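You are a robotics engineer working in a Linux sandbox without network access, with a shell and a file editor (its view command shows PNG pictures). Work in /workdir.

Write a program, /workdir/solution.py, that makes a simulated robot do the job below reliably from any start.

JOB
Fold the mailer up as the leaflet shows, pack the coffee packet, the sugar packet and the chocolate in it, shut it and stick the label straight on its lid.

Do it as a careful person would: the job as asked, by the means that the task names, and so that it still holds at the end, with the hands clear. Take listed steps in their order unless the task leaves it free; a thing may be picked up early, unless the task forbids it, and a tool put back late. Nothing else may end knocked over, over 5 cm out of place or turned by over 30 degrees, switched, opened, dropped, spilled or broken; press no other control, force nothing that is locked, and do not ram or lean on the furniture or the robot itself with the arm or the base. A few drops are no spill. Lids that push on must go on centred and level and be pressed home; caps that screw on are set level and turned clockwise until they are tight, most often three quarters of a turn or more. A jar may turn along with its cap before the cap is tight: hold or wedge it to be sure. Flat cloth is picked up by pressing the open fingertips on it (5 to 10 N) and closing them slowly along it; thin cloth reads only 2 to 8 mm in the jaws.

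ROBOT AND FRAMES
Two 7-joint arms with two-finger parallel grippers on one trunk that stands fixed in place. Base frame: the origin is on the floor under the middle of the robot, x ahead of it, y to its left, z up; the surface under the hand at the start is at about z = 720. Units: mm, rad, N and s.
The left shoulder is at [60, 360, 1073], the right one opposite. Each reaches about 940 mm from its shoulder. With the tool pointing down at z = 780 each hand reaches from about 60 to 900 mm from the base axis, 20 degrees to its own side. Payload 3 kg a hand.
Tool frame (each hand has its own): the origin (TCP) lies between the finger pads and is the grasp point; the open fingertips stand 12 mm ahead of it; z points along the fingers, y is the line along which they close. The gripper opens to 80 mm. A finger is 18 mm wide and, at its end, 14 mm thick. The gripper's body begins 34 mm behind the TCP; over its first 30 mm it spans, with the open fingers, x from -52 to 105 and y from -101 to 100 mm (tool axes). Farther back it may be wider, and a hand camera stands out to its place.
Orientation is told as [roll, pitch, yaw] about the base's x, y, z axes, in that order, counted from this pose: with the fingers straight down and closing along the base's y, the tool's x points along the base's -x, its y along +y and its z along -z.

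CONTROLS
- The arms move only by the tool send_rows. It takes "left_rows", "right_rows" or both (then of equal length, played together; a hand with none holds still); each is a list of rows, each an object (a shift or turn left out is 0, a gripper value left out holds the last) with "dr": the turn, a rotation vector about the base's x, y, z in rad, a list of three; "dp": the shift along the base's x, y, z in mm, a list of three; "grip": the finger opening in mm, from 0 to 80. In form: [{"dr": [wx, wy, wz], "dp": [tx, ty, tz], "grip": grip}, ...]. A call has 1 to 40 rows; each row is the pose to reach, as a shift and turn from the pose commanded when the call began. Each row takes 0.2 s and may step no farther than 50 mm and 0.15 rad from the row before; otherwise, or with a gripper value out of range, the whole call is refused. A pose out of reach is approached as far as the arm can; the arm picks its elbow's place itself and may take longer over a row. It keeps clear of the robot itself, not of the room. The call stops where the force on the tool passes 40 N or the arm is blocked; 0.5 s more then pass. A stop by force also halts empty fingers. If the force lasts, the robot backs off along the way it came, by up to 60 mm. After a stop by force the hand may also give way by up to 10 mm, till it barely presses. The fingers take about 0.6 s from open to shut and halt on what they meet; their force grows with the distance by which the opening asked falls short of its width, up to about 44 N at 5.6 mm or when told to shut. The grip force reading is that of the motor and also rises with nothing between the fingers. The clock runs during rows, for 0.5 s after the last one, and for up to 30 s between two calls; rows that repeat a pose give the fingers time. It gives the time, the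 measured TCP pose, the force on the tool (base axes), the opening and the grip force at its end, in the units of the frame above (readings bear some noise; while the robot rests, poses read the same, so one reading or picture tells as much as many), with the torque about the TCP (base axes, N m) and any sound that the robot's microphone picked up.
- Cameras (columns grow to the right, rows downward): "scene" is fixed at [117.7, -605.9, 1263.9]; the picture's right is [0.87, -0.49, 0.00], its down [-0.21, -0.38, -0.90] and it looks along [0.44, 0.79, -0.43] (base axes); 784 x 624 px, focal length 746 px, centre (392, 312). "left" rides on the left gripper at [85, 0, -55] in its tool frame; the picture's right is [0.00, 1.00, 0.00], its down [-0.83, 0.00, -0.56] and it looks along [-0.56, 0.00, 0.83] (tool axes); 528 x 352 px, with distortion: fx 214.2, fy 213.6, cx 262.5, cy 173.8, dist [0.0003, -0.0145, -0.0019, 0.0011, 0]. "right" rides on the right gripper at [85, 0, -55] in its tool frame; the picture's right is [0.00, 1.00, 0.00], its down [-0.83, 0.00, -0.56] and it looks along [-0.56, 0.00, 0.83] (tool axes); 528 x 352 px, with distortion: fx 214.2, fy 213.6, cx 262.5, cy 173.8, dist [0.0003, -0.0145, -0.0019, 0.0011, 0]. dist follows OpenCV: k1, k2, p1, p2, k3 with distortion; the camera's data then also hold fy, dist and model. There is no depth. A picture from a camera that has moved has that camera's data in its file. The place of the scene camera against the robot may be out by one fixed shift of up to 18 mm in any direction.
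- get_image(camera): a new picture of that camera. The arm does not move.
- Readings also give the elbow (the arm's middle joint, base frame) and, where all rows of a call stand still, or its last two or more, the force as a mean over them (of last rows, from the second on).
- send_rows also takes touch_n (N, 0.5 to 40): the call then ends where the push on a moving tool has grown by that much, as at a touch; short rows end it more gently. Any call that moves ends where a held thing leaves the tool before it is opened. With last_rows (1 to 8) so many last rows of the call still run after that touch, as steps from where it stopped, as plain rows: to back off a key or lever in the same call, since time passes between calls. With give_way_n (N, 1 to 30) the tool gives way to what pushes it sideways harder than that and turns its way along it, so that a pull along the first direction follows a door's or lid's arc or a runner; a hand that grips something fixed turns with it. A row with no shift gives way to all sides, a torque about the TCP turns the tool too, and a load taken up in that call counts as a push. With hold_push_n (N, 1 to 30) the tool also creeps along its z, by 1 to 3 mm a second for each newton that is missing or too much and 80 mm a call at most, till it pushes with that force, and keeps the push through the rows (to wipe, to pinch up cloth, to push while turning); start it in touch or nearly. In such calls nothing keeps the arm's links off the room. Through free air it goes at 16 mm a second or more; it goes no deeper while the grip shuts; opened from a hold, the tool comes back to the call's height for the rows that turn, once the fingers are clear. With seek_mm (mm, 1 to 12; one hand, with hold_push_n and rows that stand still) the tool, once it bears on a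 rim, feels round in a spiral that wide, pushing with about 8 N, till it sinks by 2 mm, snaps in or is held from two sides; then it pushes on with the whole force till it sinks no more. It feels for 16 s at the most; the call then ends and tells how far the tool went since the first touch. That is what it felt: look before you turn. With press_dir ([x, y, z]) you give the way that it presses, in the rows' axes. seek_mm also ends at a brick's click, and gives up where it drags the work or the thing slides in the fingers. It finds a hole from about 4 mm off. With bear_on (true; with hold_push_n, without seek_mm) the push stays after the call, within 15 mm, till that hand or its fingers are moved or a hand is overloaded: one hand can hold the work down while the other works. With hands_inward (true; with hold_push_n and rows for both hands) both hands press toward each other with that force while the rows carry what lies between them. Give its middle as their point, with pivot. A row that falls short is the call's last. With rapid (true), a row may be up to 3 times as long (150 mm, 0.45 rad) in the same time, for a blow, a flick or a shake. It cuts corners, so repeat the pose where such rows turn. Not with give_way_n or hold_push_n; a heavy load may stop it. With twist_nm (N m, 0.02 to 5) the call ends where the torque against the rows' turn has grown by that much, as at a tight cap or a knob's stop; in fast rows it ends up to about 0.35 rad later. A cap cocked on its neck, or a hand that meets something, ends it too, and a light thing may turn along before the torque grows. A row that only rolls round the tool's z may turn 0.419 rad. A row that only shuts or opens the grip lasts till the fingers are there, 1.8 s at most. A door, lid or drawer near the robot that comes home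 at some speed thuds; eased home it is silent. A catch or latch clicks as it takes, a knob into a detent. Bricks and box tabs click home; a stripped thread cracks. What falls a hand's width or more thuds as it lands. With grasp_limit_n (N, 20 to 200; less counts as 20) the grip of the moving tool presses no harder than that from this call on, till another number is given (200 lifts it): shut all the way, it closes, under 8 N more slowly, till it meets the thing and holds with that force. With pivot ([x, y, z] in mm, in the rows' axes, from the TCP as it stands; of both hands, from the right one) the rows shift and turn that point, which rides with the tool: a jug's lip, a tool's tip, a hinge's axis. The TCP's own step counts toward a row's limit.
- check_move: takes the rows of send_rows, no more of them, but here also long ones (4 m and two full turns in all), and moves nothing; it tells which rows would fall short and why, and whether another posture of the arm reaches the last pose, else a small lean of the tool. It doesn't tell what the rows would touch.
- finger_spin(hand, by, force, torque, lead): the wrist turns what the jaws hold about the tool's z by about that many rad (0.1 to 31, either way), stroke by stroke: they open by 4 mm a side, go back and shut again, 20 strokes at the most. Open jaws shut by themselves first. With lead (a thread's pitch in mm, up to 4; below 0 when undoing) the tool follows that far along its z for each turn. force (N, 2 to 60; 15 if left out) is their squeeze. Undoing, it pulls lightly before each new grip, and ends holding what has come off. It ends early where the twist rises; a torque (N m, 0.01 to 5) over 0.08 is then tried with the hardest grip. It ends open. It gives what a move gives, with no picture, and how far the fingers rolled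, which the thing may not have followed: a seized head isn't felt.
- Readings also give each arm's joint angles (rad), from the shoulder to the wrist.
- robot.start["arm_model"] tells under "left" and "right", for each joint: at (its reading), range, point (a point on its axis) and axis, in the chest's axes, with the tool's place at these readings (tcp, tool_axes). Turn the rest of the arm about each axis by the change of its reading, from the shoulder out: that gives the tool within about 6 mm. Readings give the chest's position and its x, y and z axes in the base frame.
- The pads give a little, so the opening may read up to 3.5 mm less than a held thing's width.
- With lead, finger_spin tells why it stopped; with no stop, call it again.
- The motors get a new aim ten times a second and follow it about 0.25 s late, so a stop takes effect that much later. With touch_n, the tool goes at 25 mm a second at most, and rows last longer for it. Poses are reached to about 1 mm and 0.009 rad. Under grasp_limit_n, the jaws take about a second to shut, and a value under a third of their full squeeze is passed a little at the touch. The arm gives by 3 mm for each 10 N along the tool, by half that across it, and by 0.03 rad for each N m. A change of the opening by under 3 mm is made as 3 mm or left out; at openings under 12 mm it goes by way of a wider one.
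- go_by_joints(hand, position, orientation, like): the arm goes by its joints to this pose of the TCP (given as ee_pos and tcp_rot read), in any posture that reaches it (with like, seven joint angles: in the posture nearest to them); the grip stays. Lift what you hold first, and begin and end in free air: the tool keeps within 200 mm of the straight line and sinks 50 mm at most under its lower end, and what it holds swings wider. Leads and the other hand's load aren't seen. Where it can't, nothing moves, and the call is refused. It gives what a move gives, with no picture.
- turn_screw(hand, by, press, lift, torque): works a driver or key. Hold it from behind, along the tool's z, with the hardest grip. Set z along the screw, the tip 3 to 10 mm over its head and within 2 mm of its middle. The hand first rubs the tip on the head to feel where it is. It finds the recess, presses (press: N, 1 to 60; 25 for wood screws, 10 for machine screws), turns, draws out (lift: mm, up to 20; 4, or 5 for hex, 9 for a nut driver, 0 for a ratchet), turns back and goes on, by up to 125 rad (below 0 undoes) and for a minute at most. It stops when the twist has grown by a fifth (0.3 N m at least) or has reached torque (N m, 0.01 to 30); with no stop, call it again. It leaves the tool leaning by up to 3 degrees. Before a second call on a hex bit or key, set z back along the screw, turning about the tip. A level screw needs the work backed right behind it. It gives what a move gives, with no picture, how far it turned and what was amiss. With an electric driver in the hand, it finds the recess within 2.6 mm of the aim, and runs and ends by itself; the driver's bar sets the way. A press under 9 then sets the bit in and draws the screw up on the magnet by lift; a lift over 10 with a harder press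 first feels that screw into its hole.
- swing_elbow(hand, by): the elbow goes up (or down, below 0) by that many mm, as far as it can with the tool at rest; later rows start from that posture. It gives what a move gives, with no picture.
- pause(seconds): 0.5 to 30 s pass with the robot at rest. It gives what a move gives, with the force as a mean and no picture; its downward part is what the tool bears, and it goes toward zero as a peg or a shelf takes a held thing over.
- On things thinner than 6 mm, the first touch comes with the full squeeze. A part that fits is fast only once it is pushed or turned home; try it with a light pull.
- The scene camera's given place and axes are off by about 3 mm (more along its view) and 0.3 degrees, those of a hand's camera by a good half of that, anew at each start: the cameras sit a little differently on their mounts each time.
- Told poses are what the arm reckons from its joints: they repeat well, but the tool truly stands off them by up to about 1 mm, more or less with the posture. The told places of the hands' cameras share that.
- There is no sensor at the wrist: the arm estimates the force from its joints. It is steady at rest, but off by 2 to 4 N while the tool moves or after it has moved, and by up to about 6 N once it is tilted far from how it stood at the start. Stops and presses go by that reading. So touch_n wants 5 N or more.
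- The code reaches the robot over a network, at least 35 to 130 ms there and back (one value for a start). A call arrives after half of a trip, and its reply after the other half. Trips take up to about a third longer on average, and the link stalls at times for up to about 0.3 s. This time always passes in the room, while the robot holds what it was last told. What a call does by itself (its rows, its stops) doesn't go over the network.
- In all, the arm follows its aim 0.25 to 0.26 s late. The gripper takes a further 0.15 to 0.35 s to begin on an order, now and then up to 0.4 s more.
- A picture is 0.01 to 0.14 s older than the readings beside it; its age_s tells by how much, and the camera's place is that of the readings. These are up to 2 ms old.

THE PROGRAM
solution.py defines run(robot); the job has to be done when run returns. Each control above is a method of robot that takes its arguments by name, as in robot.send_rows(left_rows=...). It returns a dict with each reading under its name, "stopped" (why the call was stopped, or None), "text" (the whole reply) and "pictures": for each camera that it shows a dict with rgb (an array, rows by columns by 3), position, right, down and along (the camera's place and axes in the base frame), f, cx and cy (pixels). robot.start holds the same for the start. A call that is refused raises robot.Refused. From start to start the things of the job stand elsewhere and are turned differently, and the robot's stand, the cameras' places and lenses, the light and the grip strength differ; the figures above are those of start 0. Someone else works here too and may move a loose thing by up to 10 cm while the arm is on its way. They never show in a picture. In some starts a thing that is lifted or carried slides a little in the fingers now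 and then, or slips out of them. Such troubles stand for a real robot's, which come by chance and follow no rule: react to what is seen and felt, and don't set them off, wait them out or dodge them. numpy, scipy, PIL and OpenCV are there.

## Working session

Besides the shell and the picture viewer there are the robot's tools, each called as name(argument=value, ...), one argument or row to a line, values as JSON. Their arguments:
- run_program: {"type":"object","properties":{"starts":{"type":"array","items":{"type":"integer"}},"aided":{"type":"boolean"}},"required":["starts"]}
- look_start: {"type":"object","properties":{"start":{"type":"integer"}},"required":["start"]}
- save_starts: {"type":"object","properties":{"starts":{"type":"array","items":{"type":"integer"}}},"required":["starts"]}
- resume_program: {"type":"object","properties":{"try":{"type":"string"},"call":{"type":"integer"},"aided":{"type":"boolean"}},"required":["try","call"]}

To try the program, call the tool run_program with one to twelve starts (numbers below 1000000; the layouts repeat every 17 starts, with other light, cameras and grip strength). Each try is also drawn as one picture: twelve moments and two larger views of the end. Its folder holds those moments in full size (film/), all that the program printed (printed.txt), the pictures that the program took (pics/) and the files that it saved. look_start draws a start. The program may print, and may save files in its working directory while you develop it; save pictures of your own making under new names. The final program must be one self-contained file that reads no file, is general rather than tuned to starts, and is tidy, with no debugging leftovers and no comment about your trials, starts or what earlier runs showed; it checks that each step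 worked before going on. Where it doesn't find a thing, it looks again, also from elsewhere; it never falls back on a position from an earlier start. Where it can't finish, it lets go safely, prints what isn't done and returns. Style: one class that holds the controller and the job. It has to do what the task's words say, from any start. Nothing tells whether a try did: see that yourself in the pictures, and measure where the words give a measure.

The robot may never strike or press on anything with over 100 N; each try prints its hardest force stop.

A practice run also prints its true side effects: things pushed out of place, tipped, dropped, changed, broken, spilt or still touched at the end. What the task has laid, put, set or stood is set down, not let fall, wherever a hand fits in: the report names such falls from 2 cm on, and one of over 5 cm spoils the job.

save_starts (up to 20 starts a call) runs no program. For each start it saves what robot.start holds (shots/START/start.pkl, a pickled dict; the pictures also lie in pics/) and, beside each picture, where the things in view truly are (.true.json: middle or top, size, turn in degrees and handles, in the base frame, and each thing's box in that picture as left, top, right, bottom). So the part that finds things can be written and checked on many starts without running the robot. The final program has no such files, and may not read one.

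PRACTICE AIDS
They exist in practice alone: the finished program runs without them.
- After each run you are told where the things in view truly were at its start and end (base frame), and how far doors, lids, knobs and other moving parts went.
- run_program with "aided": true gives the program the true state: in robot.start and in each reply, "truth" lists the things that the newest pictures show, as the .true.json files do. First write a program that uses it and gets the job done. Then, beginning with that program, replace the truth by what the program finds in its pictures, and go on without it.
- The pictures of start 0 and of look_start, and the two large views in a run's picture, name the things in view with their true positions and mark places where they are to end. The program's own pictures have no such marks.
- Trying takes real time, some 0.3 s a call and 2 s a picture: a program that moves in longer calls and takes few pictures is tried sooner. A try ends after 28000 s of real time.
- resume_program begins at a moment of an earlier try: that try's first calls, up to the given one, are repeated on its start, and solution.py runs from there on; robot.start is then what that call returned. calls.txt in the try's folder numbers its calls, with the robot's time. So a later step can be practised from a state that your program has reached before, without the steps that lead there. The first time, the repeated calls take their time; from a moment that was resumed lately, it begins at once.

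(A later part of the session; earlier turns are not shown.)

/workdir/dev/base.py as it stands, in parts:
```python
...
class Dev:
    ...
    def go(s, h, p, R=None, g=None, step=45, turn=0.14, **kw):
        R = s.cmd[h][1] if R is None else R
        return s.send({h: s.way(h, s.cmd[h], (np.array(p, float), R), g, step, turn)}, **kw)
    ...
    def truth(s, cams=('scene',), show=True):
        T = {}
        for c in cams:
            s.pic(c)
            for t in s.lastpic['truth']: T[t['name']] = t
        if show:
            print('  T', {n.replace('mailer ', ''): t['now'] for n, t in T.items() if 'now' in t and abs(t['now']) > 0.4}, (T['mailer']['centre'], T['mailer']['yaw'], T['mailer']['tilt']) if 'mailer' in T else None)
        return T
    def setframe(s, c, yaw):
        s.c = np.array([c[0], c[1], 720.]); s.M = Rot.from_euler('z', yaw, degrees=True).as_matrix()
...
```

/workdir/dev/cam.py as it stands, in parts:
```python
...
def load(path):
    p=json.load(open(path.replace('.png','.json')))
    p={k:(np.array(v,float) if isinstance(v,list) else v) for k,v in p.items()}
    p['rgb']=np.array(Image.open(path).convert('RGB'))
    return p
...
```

```bash
cd /workdir; ls; ls dev; cat dev/base.py; cat dev/geo.py; cat dev/e1.py; cat dev/mk.sh
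```

```text
dev
pics
runs
shots
solution.py
start0
view
base.py
cam.py
e1.py
geo.py
kin.py
log1.pkl
mk.sh
model.py
mont.py
t1.py
t2.py
tail.sh
import numpy as np, cv2, pickle
from scipy.spatial.transform import Rotation as Rot
R0 = np.diag([-1.0, 1.0, -1.0])
np.set_printoptions(suppress=True, linewidth=200, precision=1)
def unit(v):
    v = np.asarray(v, float); return v / np.linalg.norm(v)
def rpy(r): return Rot.from_euler('xyz', r).as_matrix() @ R0
def axes(z, x):
    z = unit(z); x = np.asarray(x, float); x = unit(x - z * (x @ z))
    return np.c_[x, np.cross(z, x), z]
class Dev:
    def __init__(s, robot):
        s.r = robot; s.last = robot.start; s.cmd = {}
        for h in ('left', 'right'): s.cmd[h] = s.pose(h)
    def pose(s, h):
        return np.array(s.last[h + '_ee_pos'], float), rpy(s.last[h + '_tcp_rot'])
    def send(s, paths, **kw):
        # paths: hand -> list of (p,R,grip)
        if len(paths) == 1:
            (h, path), = paths.items()
            full = []; prev = s.cmd[h]
            for q in path: full += s.line(prev, q[:2], q[2], 48, 0.148)[:-1] + [q]; prev = q
            paths = {h: full}
        n = max(len(v) for v in paths.values())
        for i in range(0, n, 40):
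            a = {}
            for h, path in paths.items():
                path = list(path) + [path[-1]] * (n - len(path))
                p0, r0 = s.cmd[h]; rows = []
                for p, R, g in path[i:i + 40]:
                    row = {'dp': [float(v) for v in p - p0], 'dr': [float(v) for v in Rot.from_matrix(R @ r0.T).as_rotvec()]}
                    if g is not None: row['grip'] = float(g)
                    rows.append(row)
                a[h + '_rows'] = rows
            s.last = s.r.send_rows(**a, **kw)
            short = [l for l in s.last['text'].split('\n') if 'out of reach' in l]
            for l in s.last['text'].split('\n'):
                if 'sound' in l or 'heard' in l or 'click' in l: print('SOUND', l[:120])
            for h, path in paths.items():
                path = list(path) + [path[-1]] * (n - len(path))
                s.cmd[h] = path[i:i + 40][-1][:2]
                p, R = s.pose(h)
                if s.last['stopped'] or short: s.cmd[h] = (p, R)
            if short: print('SHORT', short[0][:260])
            if s.last['stopped'] and 'as much as' not in s.last['stopped']: print('STOP', s.last['stopped'][:85])
            if s.last['stopped'] or short: break
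        return s.last
    def line(s, a, b, g=None, step=45, turn=0.14):
        rv = Rot.from_matrix(b[1] @ a[1].T).as_rotvec(); d = np.asarray(b[0], float) - a[0]
        n = max(1, int(np.ceil(max(np.linalg.norm(d) / step, np.linalg.norm(rv) / turn))))
        return [(a[0] + d * k / n, Rot.from_rotvec(rv * k / n).as_matrix() @ a[1], g) for k in range(1, n + 1)]
    def split(s, h, R):
        z = R[:, 2]; ax = np.cross([0, 0, -1], z); n = np.linalg.norm(ax)
        lean = ax / max(n, 1e-9) * np.arctan2(n, -z[2])
        Q = Rot.from_rotvec(-lean).as_matrix() @ R @ R0; yaw = np.arctan2(Q[1, 0], Q[0, 0])
        mid = np.radians(90 if h == 'right' else 10)
        return lean, mid + (yaw - mid + np.pi) % (2 * np.pi) - np.pi
    def way(s, h, a, b, g=None, step=45, turn=0.14):
        (l0, y0), (l1, y1) = s.split(h, a[1]), s.split(h, b[1]); d = np.asarray(b[0], float) - a[0]
        n = max(1, int(np.ceil(max(np.linalg.norm(d) / step, np.hypot(np.linalg.norm(l1 - l0), y1 - y0) / turn * 1.02))))
        while True:
            P = [(a[0] + d * t, Rot.from_rotvec(l0 + (l1 - l0) * t).as_matrix() @ Rot.from_euler('z', y0 + (y1 - y0) * t).as_matrix() @ R0, g) for t in np.arange(n + 1) / n]
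            if max(Rot.from_matrix(u[1] @ v[1].T).magnitude() for u, v in zip(P, P[1:])) <= turn + 0.005: return P[1:]
            n += 1
    def go(s, h, p, R=None, g=None, step=45, turn=0.14, **kw):
        R = s.cmd[h][1] if R is None else R
        return s.send({h: s.way(h, s.cmd[h], (np.array(p, float), R), g, step, turn)}, **kw)
    def pic(s, c):
        r = s.r.get_image(camera=c); s.lastpic = r
        return r['pictures'][c] if 'pictures' in r else r
    def camgo(s, h, campos, along, right):
        along = unit(along); right = unit(np.array(right) - along * (along @ np.array(right))); down = np.cross(along, right)
        C = np.c_[right, down, along]; T = np.array([[0, 1, 0], [-.8263, 0, -.5633], [-.5633, 0, .8263]]).T
        R = Rot.from_matrix(C @ T.T).as_matrix()
        return s.go(h, np.array(campos) - R @ np.array([85, 0, -55.]), R)
    # ---- mailer frame helpers (aided)
    def truth(s, cams=('scene',), show=True):
        T = {}
        for c in cams:
            s.pic(c)
            for t in s.lastpic['truth']: T[t['name']] = t
        if show:
            print('  T', {n.replace('mailer ', ''): t['now'] for n, t in T.items() if 'now' in t and abs(t['now']) > 0.4}, (T['mailer']['centre'], T['mailer']['yaw'], T['mailer']['tilt']) if 'mailer' in T else None)
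        return T
    def setframe(s, c, yaw):
        s.c = np.array([c[0], c[1], 720.]); s.M = Rot.from_euler('z', yaw, degrees=True).as_matrix()
    def W(s, p): return s.c + s.M @ np.array(p, float)
    def WR(s, z, x): return s.M @ axes(z, x)
    def rep(s, h, tag=''):
        p, R = s.pose(h)
        print(tag, h, 't', s.last['time'], 'p', s.M.T @ (p - s.c), 'F', s.M.T @ np.array(s.last[h + '_contact_force']), 'w', s.last[h + '_gripper_width'], 'q', ' '.join('%.1f' % v for v in s.last[h + '_joint angles']))
    def mgo(s, h, p, R=None, **kw):
        return s.go(h, s.W(p), R, **kw)
    def go2(s, L, Rr, step=45, turn=0.14, hold=0, **kw):
        tg = {'left': L, 'right': Rr}; n = 1
        for h in tg:
            t = tg[h]; tg[h] = (s.W(t[0]), s.cmd[h][1] if len(t) < 2 or t[1] is None else t[1], t[2] if len(t) > 2 else None)
            n = max(n, len(s.line(s.cmd[h], tg[h][:2], None, step, turn)))
        paths = {}
        for h in tg:
            a = s.cmd[h]; b = tg[h]; rv = Rot.from_matrix(b[1] @ a[1].T).as_rotvec()
            paths[h] = [(a[0] + (b[0] - a[0]) * k / n, Rot.from_rotvec(rv * k / n).as_matrix() @ a[1], b[2]) for k in list(range(1, n + 1)) + [n] * hold]
        return s.send(paths, **kw)
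    def loc(s, h): return s.M.T @ (s.pose(h)[0] - s.c)
# ---- mailer model (mailer frame: X right, Y toward the lid, z up from the table)
def mirror(half): return half + [(-x, y) for x, y in half[::-1]]
PANELS = {
    'base': (None, None, None, mirror([(108.3, -69), (108.3, 69)])),
    'front': ('base', (0, -69), (0, -1), mirror([(105, -69), (105, -141.5), (10, -141.5), (7, -134.5), (0.1, -131.5)])),
    'back': ('base', (0, 69), (0, 1), mirror([(105, 69), (105, 142)])),
    'lid': ('back', (0, 142), (0, 1), mirror([(96.7, 142), (96.7, 276.6)])),
    'tuck': ('lid', (0, 276.6), (0, 1), mirror([(91.5, 276.6), (91.5, 328), (78, 342)])),
}
for _s, _n in ((1, 'R'), (-1, 'L')):
    for _name, _par, _x, _poly in (
            ('fear', 'front', 105, [(105, -72), (169, -72), (169, -124), (145, -137), (105, -139)]),
            ('bear', 'back', 105, [(105, 72), (169, 72), (169, 124), (145, 137), (105, 139)]),
            ('wing', 'lid', 96.7, [(96.7, 145), (120, 152), (140, 171), (159, 200), (159, 246), (96.7, 269)]),
            ('outer', 'base', 108.3, [(108.3, -69), (181.2, -69), (181.2, 69), (108.3, 69)]),
            ('top', 'outer' + _n, 181.2, [(181.2, -65.5), (188.1, -65.5), (188.1, 65.5), (181.2, 65.5)]),
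            ('inner', 'top' + _n, 188.1, [(188.1, -65.5), (259, -63), (259, 63), (188.1, 65.5)])):
        PANELS[_name + _n] = (_par, (_s * _x, 0), (_s, 0), [(_s * x, y) for x, y in _poly])
def frames(ang):
    """panel -> (R, t) mapping flat coordinates (X, Y, off mid-plane) into the mailer frame"""
    F = {'base': (np.eye(3), np.array([0, 0, 1.5]))}
    for n, (par, piv, out, _) in PANELS.items():
        if par:
            Q = Rot.from_rotvec(np.cross([*out, 0], [0, 0, 1]) * np.radians(ang.get(n, 0))).as_matrix()
            piv = np.array([*piv, 0.]); R, t = F[par]
            F[n] = (R @ Q, R @ (piv - Q @ piv) + t)
    return F
def spot(ang, panel, p):
    R, t = frames(ang)[panel]; return R @ np.array(p, float) + t
TN = {'front': 'front wall', 'back': 'back wall', 'lid': 'lid', 'tuck': 'tuck flap'}
for _n, _w in (('R', 'right'), ('L', 'left')):
    for _a, _b in (('fear', 'front ear'), ('bear', 'back ear'), ('wing', 'lid wing'), ('outer', 'outer wall'), ('top', 'wall top'), ('inner', 'inner wall')):
        TN[_a + _n] = _w + ' ' + _b
def rot(axis, deg): return Rot.from_rotvec(unit(axis) * np.radians(deg)).as_matrix()
EX, EY, EZ = np.eye(3)
def proj(p, P):
    P = np.atleast_2d(P) - p['position']; z = P @ p['along']; x = P @ p['right'] / z; y = P @ p['down'] / z
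    if 'dist' in p:
        k1, k2, p1, p2, k3 = p['dist']; r2 = x * x + y * y; g = 1 + k1 * r2 + k2 * r2 * r2 + k3 * r2 ** 3
        x, y = x * g + 2 * p1 * x * y + p2 * (r2 + 2 * x * x), y * g + p1 * (r2 + 2 * y * y) + 2 * p2 * x * y
    return np.c_[p['f'] * x + p['cx'], p.get('fy', p['f']) * y + p['cy']]
def table_edge(p, ys):
    xs = np.arange(150, 460, 1.0); X, Y = np.meshgrid(xs, ys)
    uv = proj(p, np.c_[X.ravel(), Y.ravel(), np.full(X.size, 720.)]).astype(np.float32).reshape(*X.shape, 2)
    im = cv2.remap(p['rgb'], uv[..., 0], uv[..., 1], cv2.INTER_LINEAR).astype(float) + 3
    f = np.median(np.log(im[..., 1] / im[..., 2]), 0); g = np.convolve(f, [1] * 8 + [-1] * 8, 'valid')
    return xs[np.argmax(g) + 8] - 0.5
def locate(d, cams=('left', 'right')):
    T = d.truth(cams, False); A = []; B = []
    for k, (x, y) in {'front': (0, -105.25), 'back': (0, 105.5), 'outerL': (-144.7, 0), 'outerR': (144.7, 0)}.items():
        t = T.get('mailer ' + TN[k])
        if t: A.append({'front': (0, -69), 'back': (0, 69), 'outerL': (-108.3, 0), 'outerR': (108.3, 0)}[k]); B.append(t['pivot'][:2])
    A.append((0, 0)); B.append(T['mailer']['centre'][:2]); A = np.array(A); B = np.array(B)
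    a = A - A.mean(0); b = B - B.mean(0); yaw = np.arctan2((a[:, 0] * b[:, 1] - a[:, 1] * b[:, 0]).sum(), (a * b).sum())
    if len(A) < 3: yaw = np.radians(T['mailer']['yaw'])
    d.yaw = np.degrees(yaw); d.setframe(B.mean(0) - rot(EZ, d.yaw)[:2, :2] @ A.mean(0), d.yaw)
    d.ang = {**getattr(d, 'ang', {}), **{k: T['mailer ' + n]['now'] for k, n in TN.items() if 'mailer ' + n in T}}
    print('  at', d.c[:2], '%.1f' % d.yaw, 'z', T['mailer']['centre'][2], 'tilt', T['mailer']['tilt'], {k: v for k, v in d.ang.items() if abs(v) > 1.5 and 'mailer ' + TN[k] in T})
    return T
def drag(d, goal, gyaw):
    for it in range(5):
        e = np.array([goal[0], goal[1], 720]) - d.c; ey = gyaw - d.yaw
        if np.linalg.norm(e) < 4 and abs(ey) < 1.2: return
        pts = {'left': np.array([-140, 30, 0.]), 'right': np.array([140, 30, 0.])}
        RL, RR = d.WR([0, 0, -1], [-1, 0, 0]), d.WR([0, 0, -1], [1, 0, 0])
        d.go2((pts['left'] + [0, 0, 80], RL, 0), (pts['right'] + [0, 0, 80], RR, 0))
        d.go2((pts['left'] + [0, 0, 28],), (pts['right'] + [0, 0, 28],))
        d.go2((pts['left'] + [0, 0, 16.5],), (pts['right'] + [0, 0, 16.5],), step=3)
        d.send({h: [(*d.cmd[h], None)] * 4 for h in pts}, hold_push_n=14, press_dir=[0, 0, -1])
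        mv = {h: (np.array([goal[0], goal[1], 720]) + rot(EZ, gyaw) @ pts[h] - d.W(pts[h])) * 1.45 for h in pts}
        k = min(1, 70 / max(np.linalg.norm(v) for v in mv.values())); n = int(max(np.linalg.norm(v) for v in mv.values()) * k / 6) + 1
        for h in pts: d.cmd[h] = d.pose(h)
        d.send({h: [(d.cmd[h][0] + mv[h] * k * i / n, d.cmd[h][1], None) for i in range(1, n + 1)] for h in pts}, hold_push_n=14, press_dir=[0, 0, -1])
        for h in pts: d.cmd[h] = d.pose(h)
        d.go2((pts['left'] + [0, 0, 130],), (pts['right'] + [0, 0, 130],))
        locate(d)
def run(robot):
    d = Dev(robot)
    locate(d,('scene',))
    d.go('left',[480,d.c[1]+200,950],axes([0,0,-1],[0,1,0])); d.go('right',[400,d.c[1]-200,950],axes([0,0,-1],[0,-1,0]))
    edge=table_edge(d.pic('right'),np.arange(-270,-200,5.)+d.c[1]); print('edge',edge)
    drag(d,(edge+141.5-50,d.c[1]),-90)
    Ye=edge-d.c[0]
    def under(th,p,X=-128,off=0):
        ang={'back':th,'lid':min(0.55*th,15),'wingL':min(0.45*th,12)}
        c=spot(ang,'wingL',[X,220,-1.5-off]); Q=frames(ang)['lid'][0]; P=np.radians(p)
        R=Q@axes([np.cos(P),0,-np.sin(P)],[0,0,1])
        return d.W(c-R@[9,0,12]),d.M@R,0
    d.mgo('left',[-260,200,200],d.WR([0.8,0,-.6],[0,-1,0]))
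    p,R,_=under(14,25); d.go('left',p+d.M@[-70,0,90],R,0); d.rep('left')
    RH=d.WR([0,0,-1],[0,-1,0])
    d.mgo('right',[0,-138,130],RH,g=80); d.mgo('right',[0,-138,26]); d.mgo('right',[0,-138,15-0.55*(129+Ye)],step=3); d.rep('right')
    T=d.truth(('left','scene')); print(T.get('mailer left lid wing',{}).get('centre'))
    d.go('left',p+d.M@[-60,0,20]); d.go('left',p,step=15); d.rep('left')
    d.mgo('right',[0,-138,30],step=3); d.mgo('right',[0,-138,80]); d.truth(('left',))
    RH=d.WR([0,np.sin(.42),-np.cos(.42)],[0,-1,0])
    d.mgo('right',[5,-10,60],RH); d.mgo('right',[5,-10,24],step=6); d.mgo('right',[5,-10,8],step=2,touch_n=10)
    d.send({'right':[(*d.cmd['right'],None)]*5},hold_push_n=20,bear_on=True,press_dir=[0,0,-1]); d.rep('right'); d.truth(('left',))
    th0=14
    for a1 in (45,70,90,105,115):
        d.send({'left':[under(th,np.interp(th,[14,45],[25,10])) for th in np.linspace(th0,a1,int((a1-th0)/5)+2)]}); th0=a1
        d.rep('left',a1); d.truth(('left','scene'))
    d.rep('right')
    d.send({'left':[under(th,10) for th in np.linspace(115,50,12)]}); d.truth(('left','scene'))
    robot.pause(seconds=10); d.truth(('left','scene'))
#!/bin/bash
cd /workdir; cat dev/base.py dev/geo.py dev/e1.py > solution.py; python -c "import ast;ast.parse(open('solution.py').read())"
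```

```bash
cd /workdir; cat dev/cam.py; cat dev/kin.py; cat dev/model.py; cat dev/mont.py; ls runs; cat runs/024_start7/calls.txt | tail -30
```

```text
import numpy as np, cv2, json, pickle
from PIL import Image
def load(path):
    p=json.load(open(path.replace('.png','.json')))
    p={k:(np.array(v,float) if isinstance(v,list) else v) for k,v in p.items()}
    p['rgb']=np.array(Image.open(path).convert('RGB'))
    return p
def proj(p,P):
    P=np.atleast_2d(P)-p['position']
    x=P@p['right'];y=P@p['down'];z=P@p['along']
    x=x/z;y=y/z
    if 'dist' in p:
        k1,k2,p1,p2,k3=p['dist'];r2=x*x+y*y
        g=1+k1*r2+k2*r2*r2+k3*r2**3
        x,y=x*g+2*p1*x*y+p2*(r2+2*x*x),y*g+p1*(r2+2*y*y)+2*p2*x*y
    return np.c_[p['f']*x+p['cx'],p.get('fy',p['f'])*y+p['cy']]
def ray(p,uv):
    uv=np.atleast_2d(np.array(uv,float))
    K=np.array([[p['f'],0,p['cx']],[0,p.get('fy',p['f']),p['cy']],[0,0,1]])
    n=cv2.undistortPoints(uv.reshape(-1,1,2),K,np.array(p.get('dist',np.zeros(5)),float)).reshape(-1,2)
    return n[:,:1]*p['right']+n[:,1:]*p['down']+p['along']
def onz(p,uv,z):
    d=ray(p,uv);t=(z-p['position'][2])/d[:,2]
    return p['position']+d*t[:,None]
def ortho(p,c,ex,ey,ur,vr,res):
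    u=np.arange(ur[0],ur[1],res);v=np.arange(vr[1],vr[0],-res)
    U,V=np.meshgrid(u,v)
    P=np.array(c)+U.reshape(-1,1)*np.array(ex)+V.reshape(-1,1)*np.array(ey)
    q=proj(p,P).astype(np.float32).reshape(len(v),len(u),2)
    bad=((P-p['position'])@p['along']<0.5*np.linalg.norm(P-p['position'],axis=1)).reshape(len(v),len(u))
    q[bad]=-1
    return cv2.remap(p['rgb'],q[...,0],q[...,1],cv2.INTER_CUBIC)
def truth(s):
    T={}
    for c in ('scene','left','right'):
        for t in json.load(open(f'/workdir/shots/{s}/pics/000_{c}.true.json'))['things']: T[t['name']]=t
    return T
def start(s): return pickle.load(open(f'/workdir/shots/{s}/start.pkl','rb'))
import numpy as np, pickle
from scipy.spatial.transform import Rotation as Rot
AM=pickle.load(open('/workdir/shots/0/start.pkl','rb'))['arm_model']
CH=np.array([0,0,1073.])
R0=np.diag([-1.,1,-1])
def unit(v): v=np.asarray(v,float); return v/np.linalg.norm(v)
def rpy(r): return Rot.from_euler('xyz',r).as_matrix()@R0
def axes(z,x):
    z=unit(z);x=np.asarray(x,float);x=unit(x-z*(x@z));return np.c_[x,np.cross(z,x),z]
def rod(a,t):
    K=np.array([[0,-a[2],a[1]],[a[2],0,-a[0]],[-a[1],a[0],0]]);return np.eye(3)+np.sin(t)*K+(1-np.cos(t))*K@K
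class Arm:
    def __init__(s,h):
        m=AM[h];s.h=h;s.at=np.array(m['at']);s.rng=np.array(m['range']);s.P=np.array(m['point'])+CH;s.A=np.array([unit(a) for a in m['axis']])
        s.tcp=np.array(m['tcp'])+CH;s.R=Rot.from_matrix(np.array(m['tool_axes']).T).as_matrix()
    def fk(s,q):
        R=np.eye(3);t=np.zeros(3);P=[];A=[]
        for i in range(7):
            p=R@s.P[i]+t;a=R@s.A[i];P.append(p);A.append(a)
            Q=rod(a,q[i]-s.at[i]);R=Q@R;t=Q@(t-p)+p
        return R@s.tcp+t,R@s.R,np.array(P),np.array(A)
    def jac(s,q):
        p,R,P,A=s.fk(q);return p,R,np.r_[np.cross(A,p-P).T/300,A.T]
    def ik(s,p,R,q,qref=None,it=60):
        q=np.array(q,float)
        for k in range(it):
            pp,RR,J=s.jac(q);e=np.r_[(p-pp)/300,Rot.from_matrix(R@RR.T).as_rotvec()]
            Ji=J.T@np.linalg.inv(J@J.T+1e-4*np.eye(6));dq=Ji@e
            if qref is not None: dq+=(np.eye(7)-np.linalg.pinv(J)@J)@(0.3*(qref-q))
            n=np.abs(dq).max()
            q=np.clip(q+dq*min(1,0.3/max(n,1e-9)),s.rng[:,0],s.rng[:,1])
            if n<1e-4:break
        pp,RR,_,_=s.fk(q)
        return q,np.linalg.norm(p-pp),np.linalg.norm(Rot.from_matrix(R@RR.T).as_rotvec())
ARM={h:Arm(h) for h in ('left','right')}
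import numpy as np
HALF=[(0,-141.5),(105,-141.5),(105,-139),(145,-137),(169,-124),(169,-72),(181,-69),(181,-65.5),(259,-63),(259,63),(181,65.5),(181,69),(169,72),(169,124),(145,137),(105,139),(97,145),(120,152),(140,171),(159,200),(159,246),(97,269),(91.5,276.6),(91.5,328),(78,342),(0,342)]
OUT=np.array(HALF+[(-x,y) for x,y in HALF[::-1]],float)
import sys
from PIL import Image
def mont(files,out,cols,scale=1.0):
    ims=[Image.open(f).convert('RGB') for f in files]
    w,h=int(max(i.width for i in ims)*scale),int(max(i.height for i in ims)*scale)
    rows=(len(ims)+cols-1)//cols
    M=Image.new('RGB',(w*cols,h*rows))
    for k,i in enumerate(ims):
        M.paste(i.resize((int(i.width*scale),int(i.height*scale)),Image.LANCZOS),((k%cols)*w,(k//cols)*h))
    M.save(out)
if __name__=='__main__':
    mont(sys.argv[4:],sys.argv[1],int(sys.argv[2]),float(sys.argv[3]))
002_start0
003_start0
004_start0
005_start7
006_start7
007_start7
008_start7
009_start7
010_start7
011_start7
012_start7
013_start7
014_start7
015_start7
016_start7
017_start7
018_start7
019_start7
020_start7
021_start7
022_start3
022_start4
022_start5
023_start4
024_start7
29 37.7 s send_rows
30 40.7 s send_rows
31 41.6 s send_rows
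32 41.7 s get_image
33 43.3 s send_rows
34 45.0 s send_rows
35 46.3 s send_rows
36 47.9 s send_rows
37 47.9 s get_image
38 50.1 s send_rows
39 50.2 s get_image
40 50.2 s get_image
41 52.2 s send_rows
42 52.2 s get_image
43 52.3 s get_image
44 54.1 s send_rows
45 54.1 s get_image
46 54.2 s get_image
47 55.8 s send_rows
48 55.8 s get_image
49 55.9 s get_image
50 57.3 s send_rows
51 57.3 s get_image
52 57.4 s get_image
53 60.3 s send_rows
54 60.4 s get_image
55 60.5 s get_image
56 71.0 s pause
57 71.1 s get_image
58 71.1 s get_image
```

View /workdir/start0/pics/000_scene.png

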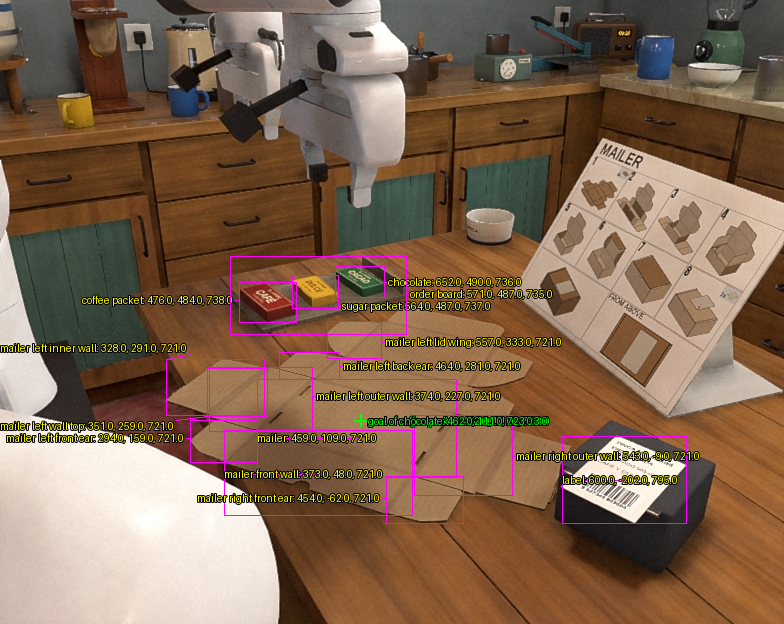

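View /workdir/runs/024_start7/film.png

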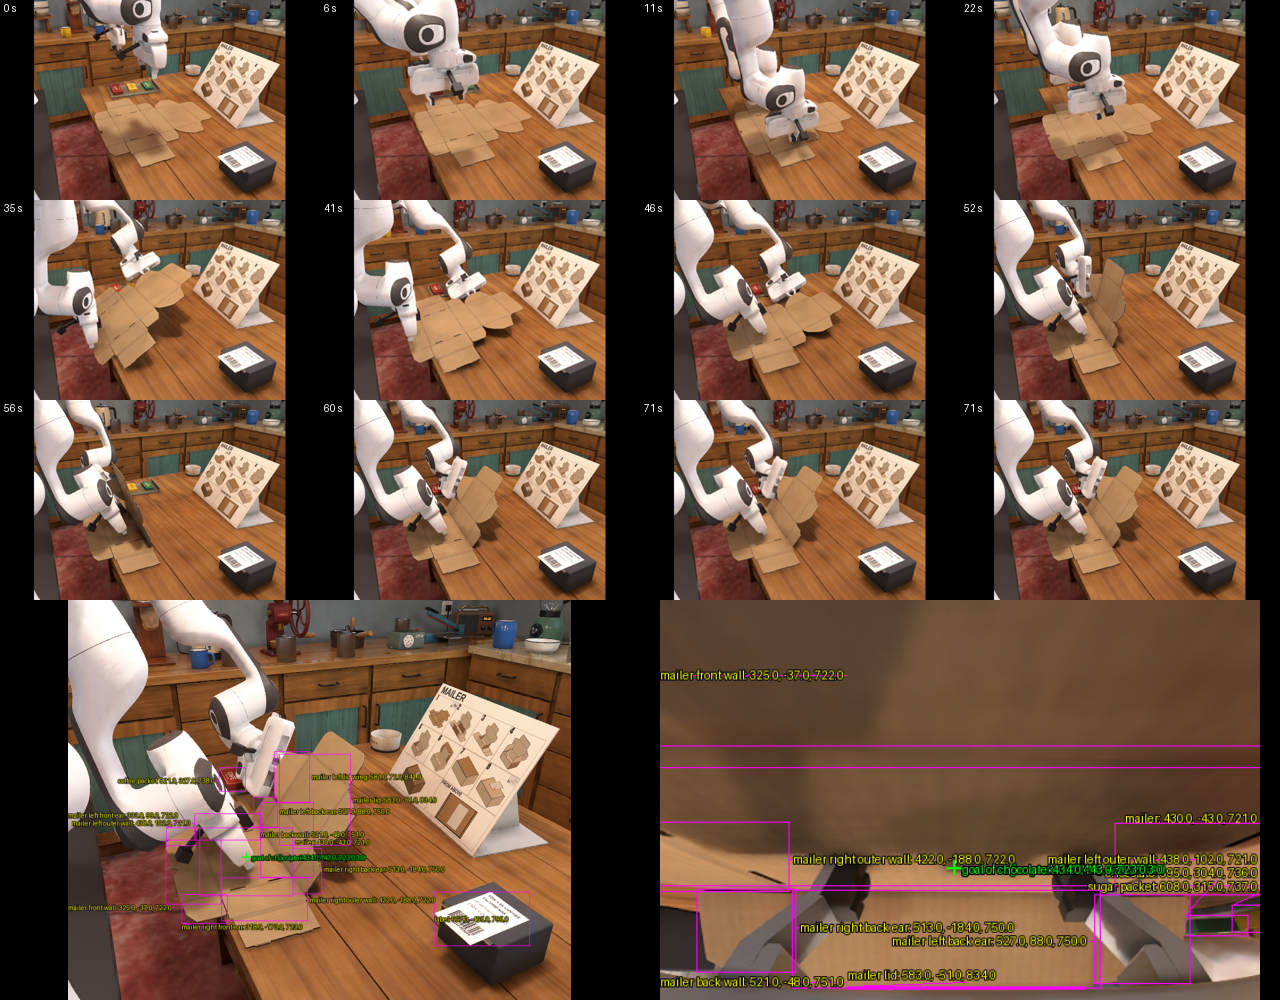

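```bash
cd /workdir; ls view; python -c "
import json
for c in ('scene','left','right'):
    for t in json.load(open(f'shots/7/pics/000_{c}.true.json'))['things']:
        if c=='scene' or 'mailer' not in t['name']: print(c,{k:v for k,v in t.items() if k!='box'})
" | cut -c1-330
```

```text
a.png
b.png
scene {'name': 'mailer', 'centre': [485.0, -36.0, 721.0], 'size': [216.0, 138.0, 3.0], 'yaw': -91.0, 'tilt': 0, 'foot_top_z': [720.0, 723.0]}
scene {'name': 'coffee packet', 'centre': [521.0, 327.0, 738.0], 'size': [110.0, 52.0, 20.0], 'yaw': -94.0, 'tilt': 0, 'foot_top_z': [728.0, 748.0]}
scene {'name': 'mailer inside', 'top': [489.0, -36.0, 723.0], 'size': [172.0, 111.0], 'yaw': -91.0}
scene {'name': 'sugar packet', 'centre': [608.0, 315.0, 737.0], 'size': [90.0, 48.0, 18.0], 'yaw': -99.0, 'tilt': 0, 'foot_top_z': [728.0, 746.0]}
scene {'name': 'chocolate', 'centre': [695.0, 304.0, 736.0], 'size': [100.0, 45.0, 17.0], 'yaw': -95.0, 'tilt': 0, 'foot_top_z': [728.0, 745.0]}
scene {'name': 'label', 'centre': [667.0, -465.0, 795.0], 'size': [76.0, 114.0, 0.0], 'yaw': -89.0, 'tilt': 0, 'foot_top_z': [794.0, 796.0]}
scene {'name': 'order board', 'centre': [615.0, 315.0, 735.0], 'size': [150.0, 270.0, 30.0], 'yaw': -97.0, 'tilt': 0, 'foot_top_z': [720.0, 750.0]}
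scene {'name': 'mailer right outer wall', 'centre': [482.0, -181.0, 721.0], 'moves': 'turns', 'axis': [-1.0, 0.02, 0.0], 'pivot': [483.0, -144.0, 721.0], 'now': 0.0, 'shut_open': [90.0, 0.0]}
scene {'name': 'mailer left inner wall', 'centre': [490.0, 188.0, 721.0], 'handles': [[491.0, 216.0, 721.0]], 'moves': 'turns', 'axis': [1.0, -0.02, 0.0], 'pivot': [490.0, 152.0, 721.0], 'now': 0.0, 'shut_open': [90.0, 0.0]}
scene {'name': 'mailer right wall top', 'centre': [481.0, -221.0, 721.0], 'moves': 'turns', 'axis': [-1.0, 0.02, 0.0], 'pivot': [481.0, -217.0, 721.0], 'now': 0.0, 'shut_open': [90.0, 0.0]}
scene {'name': 'mailer right back ear', 'centre': [587.0, -175.0, 721.0], 'handles': [[582.0, -200.0, 721.0]], 'moves': 'turns', 'axis': [-1.0, 0.02, 0.0], 'pivot': [589.0, -143.0, 721.0], 'now': 0.0, 'shut_open': [90.0, 0.0]}
scene {'name': 'mailer left wall top', 'centre': [490.0, 149.0, 721.0], 'moves': 'turns', 'axis': [1.0, -0.02, 0.0], 'pivot': [490.0, 145.0, 721.0], 'now': 0.0, 'shut_open': [90.0, 0.0]}
scene {'name': 'mailer right inner wall', 'centre': [480.0, -260.0, 721.0], 'handles': [[480.0, -288.0, 721.0]], 'moves': 'turns', 'axis': [-1.0, 0.02, 0.0], 'pivot': [481.0, -224.0, 721.0], 'now': 0.0, 'shut_open': [90.0, 0.0]}
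scene {'name': 'mailer right front ear', 'centre': [378.0, -170.0, 721.0], 'handles': [[382.0, -196.0, 721.0]], 'moves': 'turns', 'axis': [-1.0, 0.02, 0.0], 'pivot': [377.0, -139.0, 721.0], 'now': -0.0, 'shut_open': [90.0, 0.0]}
scene {'name': 'mailer back wall', 'centre': [591.0, -38.0, 721.0], 'moves': 'turns', 'axis': [-0.02, -1.0, 0.0], 'pivot': [554.0, -38.0, 721.0], 'now': -0.0, 'shut_open': [90.0, 0.0]}
scene {'name': 'mailer left outer wall', 'centre': [489.0, 109.0, 721.0], 'moves': 'turns', 'axis': [1.0, -0.02, 0.0], 'pivot': [488.0, 72.0, 721.0], 'now': 0.0, 'shut_open': [90.0, 0.0]}
left {'name': 'coffee packet', 'centre': [521.0, 327.0, 738.0], 'size': [110.0, 52.0, 20.0], 'yaw': -94.0, 'tilt': 0, 'foot_top_z': [728.0, 748.0]}
left {'name': 'sugar packet', 'centre': [608.0, 315.0, 737.0], 'size': [90.0, 48.0, 18.0], 'yaw': -99.0, 'tilt': 0, 'foot_top_z': [728.0, 746.0]}
left {'name': 'chocolate', 'centre': [695.0, 304.0, 736.0], 'size': [100.0, 45.0, 17.0], 'yaw': -95.0, 'tilt': 0, 'foot_top_z': [728.0, 745.0]}
left {'name': 'label', 'centre': [667.0, -465.0, 795.0], 'size': [76.0, 114.0, 0.0], 'yaw': -89.0, 'tilt': 0, 'foot_top_z': [794.0, 796.0]}
left {'name': 'order board', 'centre': [615.0, 315.0, 735.0], 'size': [150.0, 270.0, 30.0], 'yaw': -97.0, 'tilt': 0, 'foot_top_z': [720.0, 750.0]}
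right {'name': 'coffee packet', 'centre': [521.0, 327.0, 738.0], 'size': [110.0, 52.0, 20.0], 'yaw': -94.0, 'tilt': 0, 'foot_top_z': [728.0, 748.0]}
right {'name': 'sugar packet', 'centre': [608.0, 315.0, 737.0], 'size': [90.0, 48.0, 18.0], 'yaw': -99.0, 'tilt': 0, 'foot_top_z': [728.0, 746.0]}
right {'name': 'chocolate', 'centre': [695.0, 304.0, 736.0], 'size': [100.0, 45.0, 17.0], 'yaw': -95.0, 'tilt': 0, 'foot_top_z': [728.0, 745.0]}
right {'name': 'label', 'centre': [667.0, -465.0, 795.0], 'size': [76.0, 114.0, 0.0], 'yaw': -89.0, 'tilt': 0, 'foot_top_z': [794.0, 796.0]}
right {'name': 'order board', 'centre': [615.0, 315.0, 735.0], 'size': [150.0, 270.0, 30.0], 'yaw': -97.0, 'tilt': 0, 'foot_top_z': [720.0, 750.0]}
```

```bash
cd /workdir; cp dev/e1.py dev/e024.py; cat > dev/e1.py <<'E'
def run(robot):
    d = Dev(robot)
    d.setframe([430,-43],-93)
    def ang(tag):
        T=d.truth(('scene',),False); print(tag,{n[7:]:t['now'] for n,t in T.items() if 'now' in t and abs(t['now'])>1})
    ang('start')
    p,R=d.cmd['left']
    d.go('left',p+d.M@[0,60,-10]); ang('a')
    d.go('left',p+d.M@[-120,60,-10]); ang('b')
    for k in (1,5,20): robot.pause(seconds=k); ang(k)
E
dev/mk.sh
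```

```text
(no output)
```

resume_program(
  try="024_start7",
  call=50,
  aided=true,
)

```text
start 7: the program ran to its end; ended at 87 s after 11 calls; force stops 0; side effects: parcel is still touched; picture: runs/025_start7/film.png
truly, at the start (base frame, mm): mailer middle [485.0, -36.0, 721.0], turned -91.0 degrees; coffee packet middle [521.0, 327.0, 738.0], turned -94.0 degrees; mailer inside top [489.0, -36.0, 723.0], turned -91.0 degrees; sugar packet middle [608.0, 315.0, 737.0], turned -99.0 degrees; chocolate middle [695.0, 304.0, 736.0], turned -95.0 degrees; label middle [667.0, -465.0, 795.0], turned -89.0 degrees; order board middle [615.0, 315.0, 735.0], turned -97.0 degrees; mailer right outer wall middle [482.0, -181.0, 721.0], turned to 0.0 degrees (shut 90.0, open 0.0); mailer left inner wall middle [490.0, 188.0, 721.0], turned to 0.0 degrees (shut 90.0, open 0.0); mailer right wall top middle [481.0, -221.0, 721.0], turned to 0.0 degrees (shut 90.0, open 0.0); mailer right back ear middle [587.0, -175.0, 721.0], turned to 0.0 degrees (shut 90.0, open 0.0); mailer left wall top middle [490.0, 149.0, 721.0], turned to 0.0 degrees (shut 90.0, open 0.0); mailer right inner wall middle [480.0, -260.0, 721.0], turned to 0.0 degrees (shut 90.0, open 0.0); mailer right front ear middle [378.0, -170.0, 721.0], turned to -0.0 degrees (shut 90.0, open 0.0); mailer back wall middle [591.0, -38.0, 721.0], turned to -0.0 degrees (shut 90.0, open 0.0); mailer left outer wall middle [489.0, 109.0, 721.0], turned to 0.0 degrees (shut 90.0, open 0.0)
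truly, at the end (base frame, mm): mailer middle [430.0, -43.0, 721.0], turned -93.0 degrees; coffee packet middle [536.0, 404.0, 738.0], turned -105.0 degrees; mailer inside top [434.0, -43.0, 723.0], turned -93.0 degrees; sugar packet middle [608.0, 316.0, 737.0], turned -99.0 degrees; chocolate middle [695.0, 304.0, 736.0], turned -95.0 degrees; label middle [667.0, -465.0, 795.0], turned -89.0 degrees; mailer front wall middle [325.0, -37.0, 722.0], turned to 1.2 degrees (shut 90.0, open 0.0); mailer back wall middle [527.0, -48.0, 745.0], turned to 40.2 degrees (shut 90.0, open 0.0); mailer left inner wall middle [442.0, 181.0, 722.0], turned to 0.0 degrees (shut 90.0, open 0.0); mailer left outer wall middle [438.0, 102.0, 721.0], turned to -0.0 degrees (shut 90.0, open 0.0); mailer left wall top middle [440.0, 142.0, 722.0], turned to 0.1 degrees (shut 90.0, open 0.0); mailer right outer wall middle [422.0, -188.0, 722.0], turned to 0.3 degrees (shut 90.0, open 0.0); mailer left back ear middle [533.0, 88.0, 744.0], turned to 0.0 degrees (shut 90.0, open 0.0); mailer left front ear middle [333.0, 99.0, 722.0], turned to 0.0 degrees (shut 90.0, open 0.0); mailer right front ear middle [318.0, -173.0, 723.0], turned to 1.2 degrees (shut 90.0, open 0.0); mailer right back ear middle [518.0, -184.0, 744.0], turned to 0.1 degrees (shut 90.0, open 0.0)
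truly, parts that move: mailer right outer wall turns from 90 (shut) to 0 (open) degrees: 0 at the start, 0 to 0.3 on the way, 0.3 at the end; mailer left inner wall turns from 90 (shut) to 0 (open) degrees: 0 at the start, 0 to 0 on the way, 0 at the end; mailer right wall top turns from 90 (shut) to 0 (open) degrees: 0 at the start, 0 to 0.1 on the way, 0.1 at the end; mailer right back ear turns from 90 (shut) to 0 (open) degrees: 0 at the start, 0 to 0.1 on the way, 0.1 at the end; mailer left wall top turns from 90 (shut) to 0 (open) degrees: 0 at the start, 0 to 0.1 on the way, 0.1 at the end; mailer right inner wall turns from 90 (shut) to 0 (open) degrees: 0 at the start, 0 to 0 on the way, 0 at the end; mailer right front ear turns from 90 (shut) to 0 (open) degrees: -0 at the start, -0 to 1.3 on the way, 1.2 at the end; mailer back wall turns from 90 (shut) to 0 (open) degrees: -0 at the start, -1.3 to 110.5 on the way, 40.2 at the end
start {'left lid wing': 45.5, 'back wall': 110.5, 'front wall': 1.2, 'lid': 5.8}
a {'left lid wing': 33.8, 'back wall': 93.8, 'front wall': 1.2, 'lid': 5.0}
b {'front wall': 1.2, 'back wall': 40.2, 'right front ear': 1.2}
1 {'front wall': 1.2, 'back wall': 40.2, 'right front ear': 1.2}
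5 {'front wall': 1.2, 'back wall': 40.2, 'right front ear': 1.2}
20 {'front wall': 1.2, 'back wall': 40.2, 'right front ear': 1.2}
```

```bash
cd /workdir; cat > dev/e1.py <<'E'
def run(robot):
    d = Dev(robot)
    d.setframe([430,-43],-93)
    def ang(tag):
        T=d.truth(('scene',),False); print(tag,{n[7:]:t['now'] for n,t in T.items() if 'now' in t and abs(t['now'])>2}, d.M.T@np.array(d.last['left_contact_force']))
    ang('start')
    for k in (1,5,30,30): d.last=robot.pause(seconds=k); ang(k)
    p,R=d.cmd['left']
    d.go('left',p+d.M@[0,60,-10]); ang('a')
    d.go('left',p+d.M@[-120,60,-10]); ang('b')
    for k in (5,): robot.pause(seconds=k); ang(k)
E
dev/mk.sh
```

```text
(no output)
```

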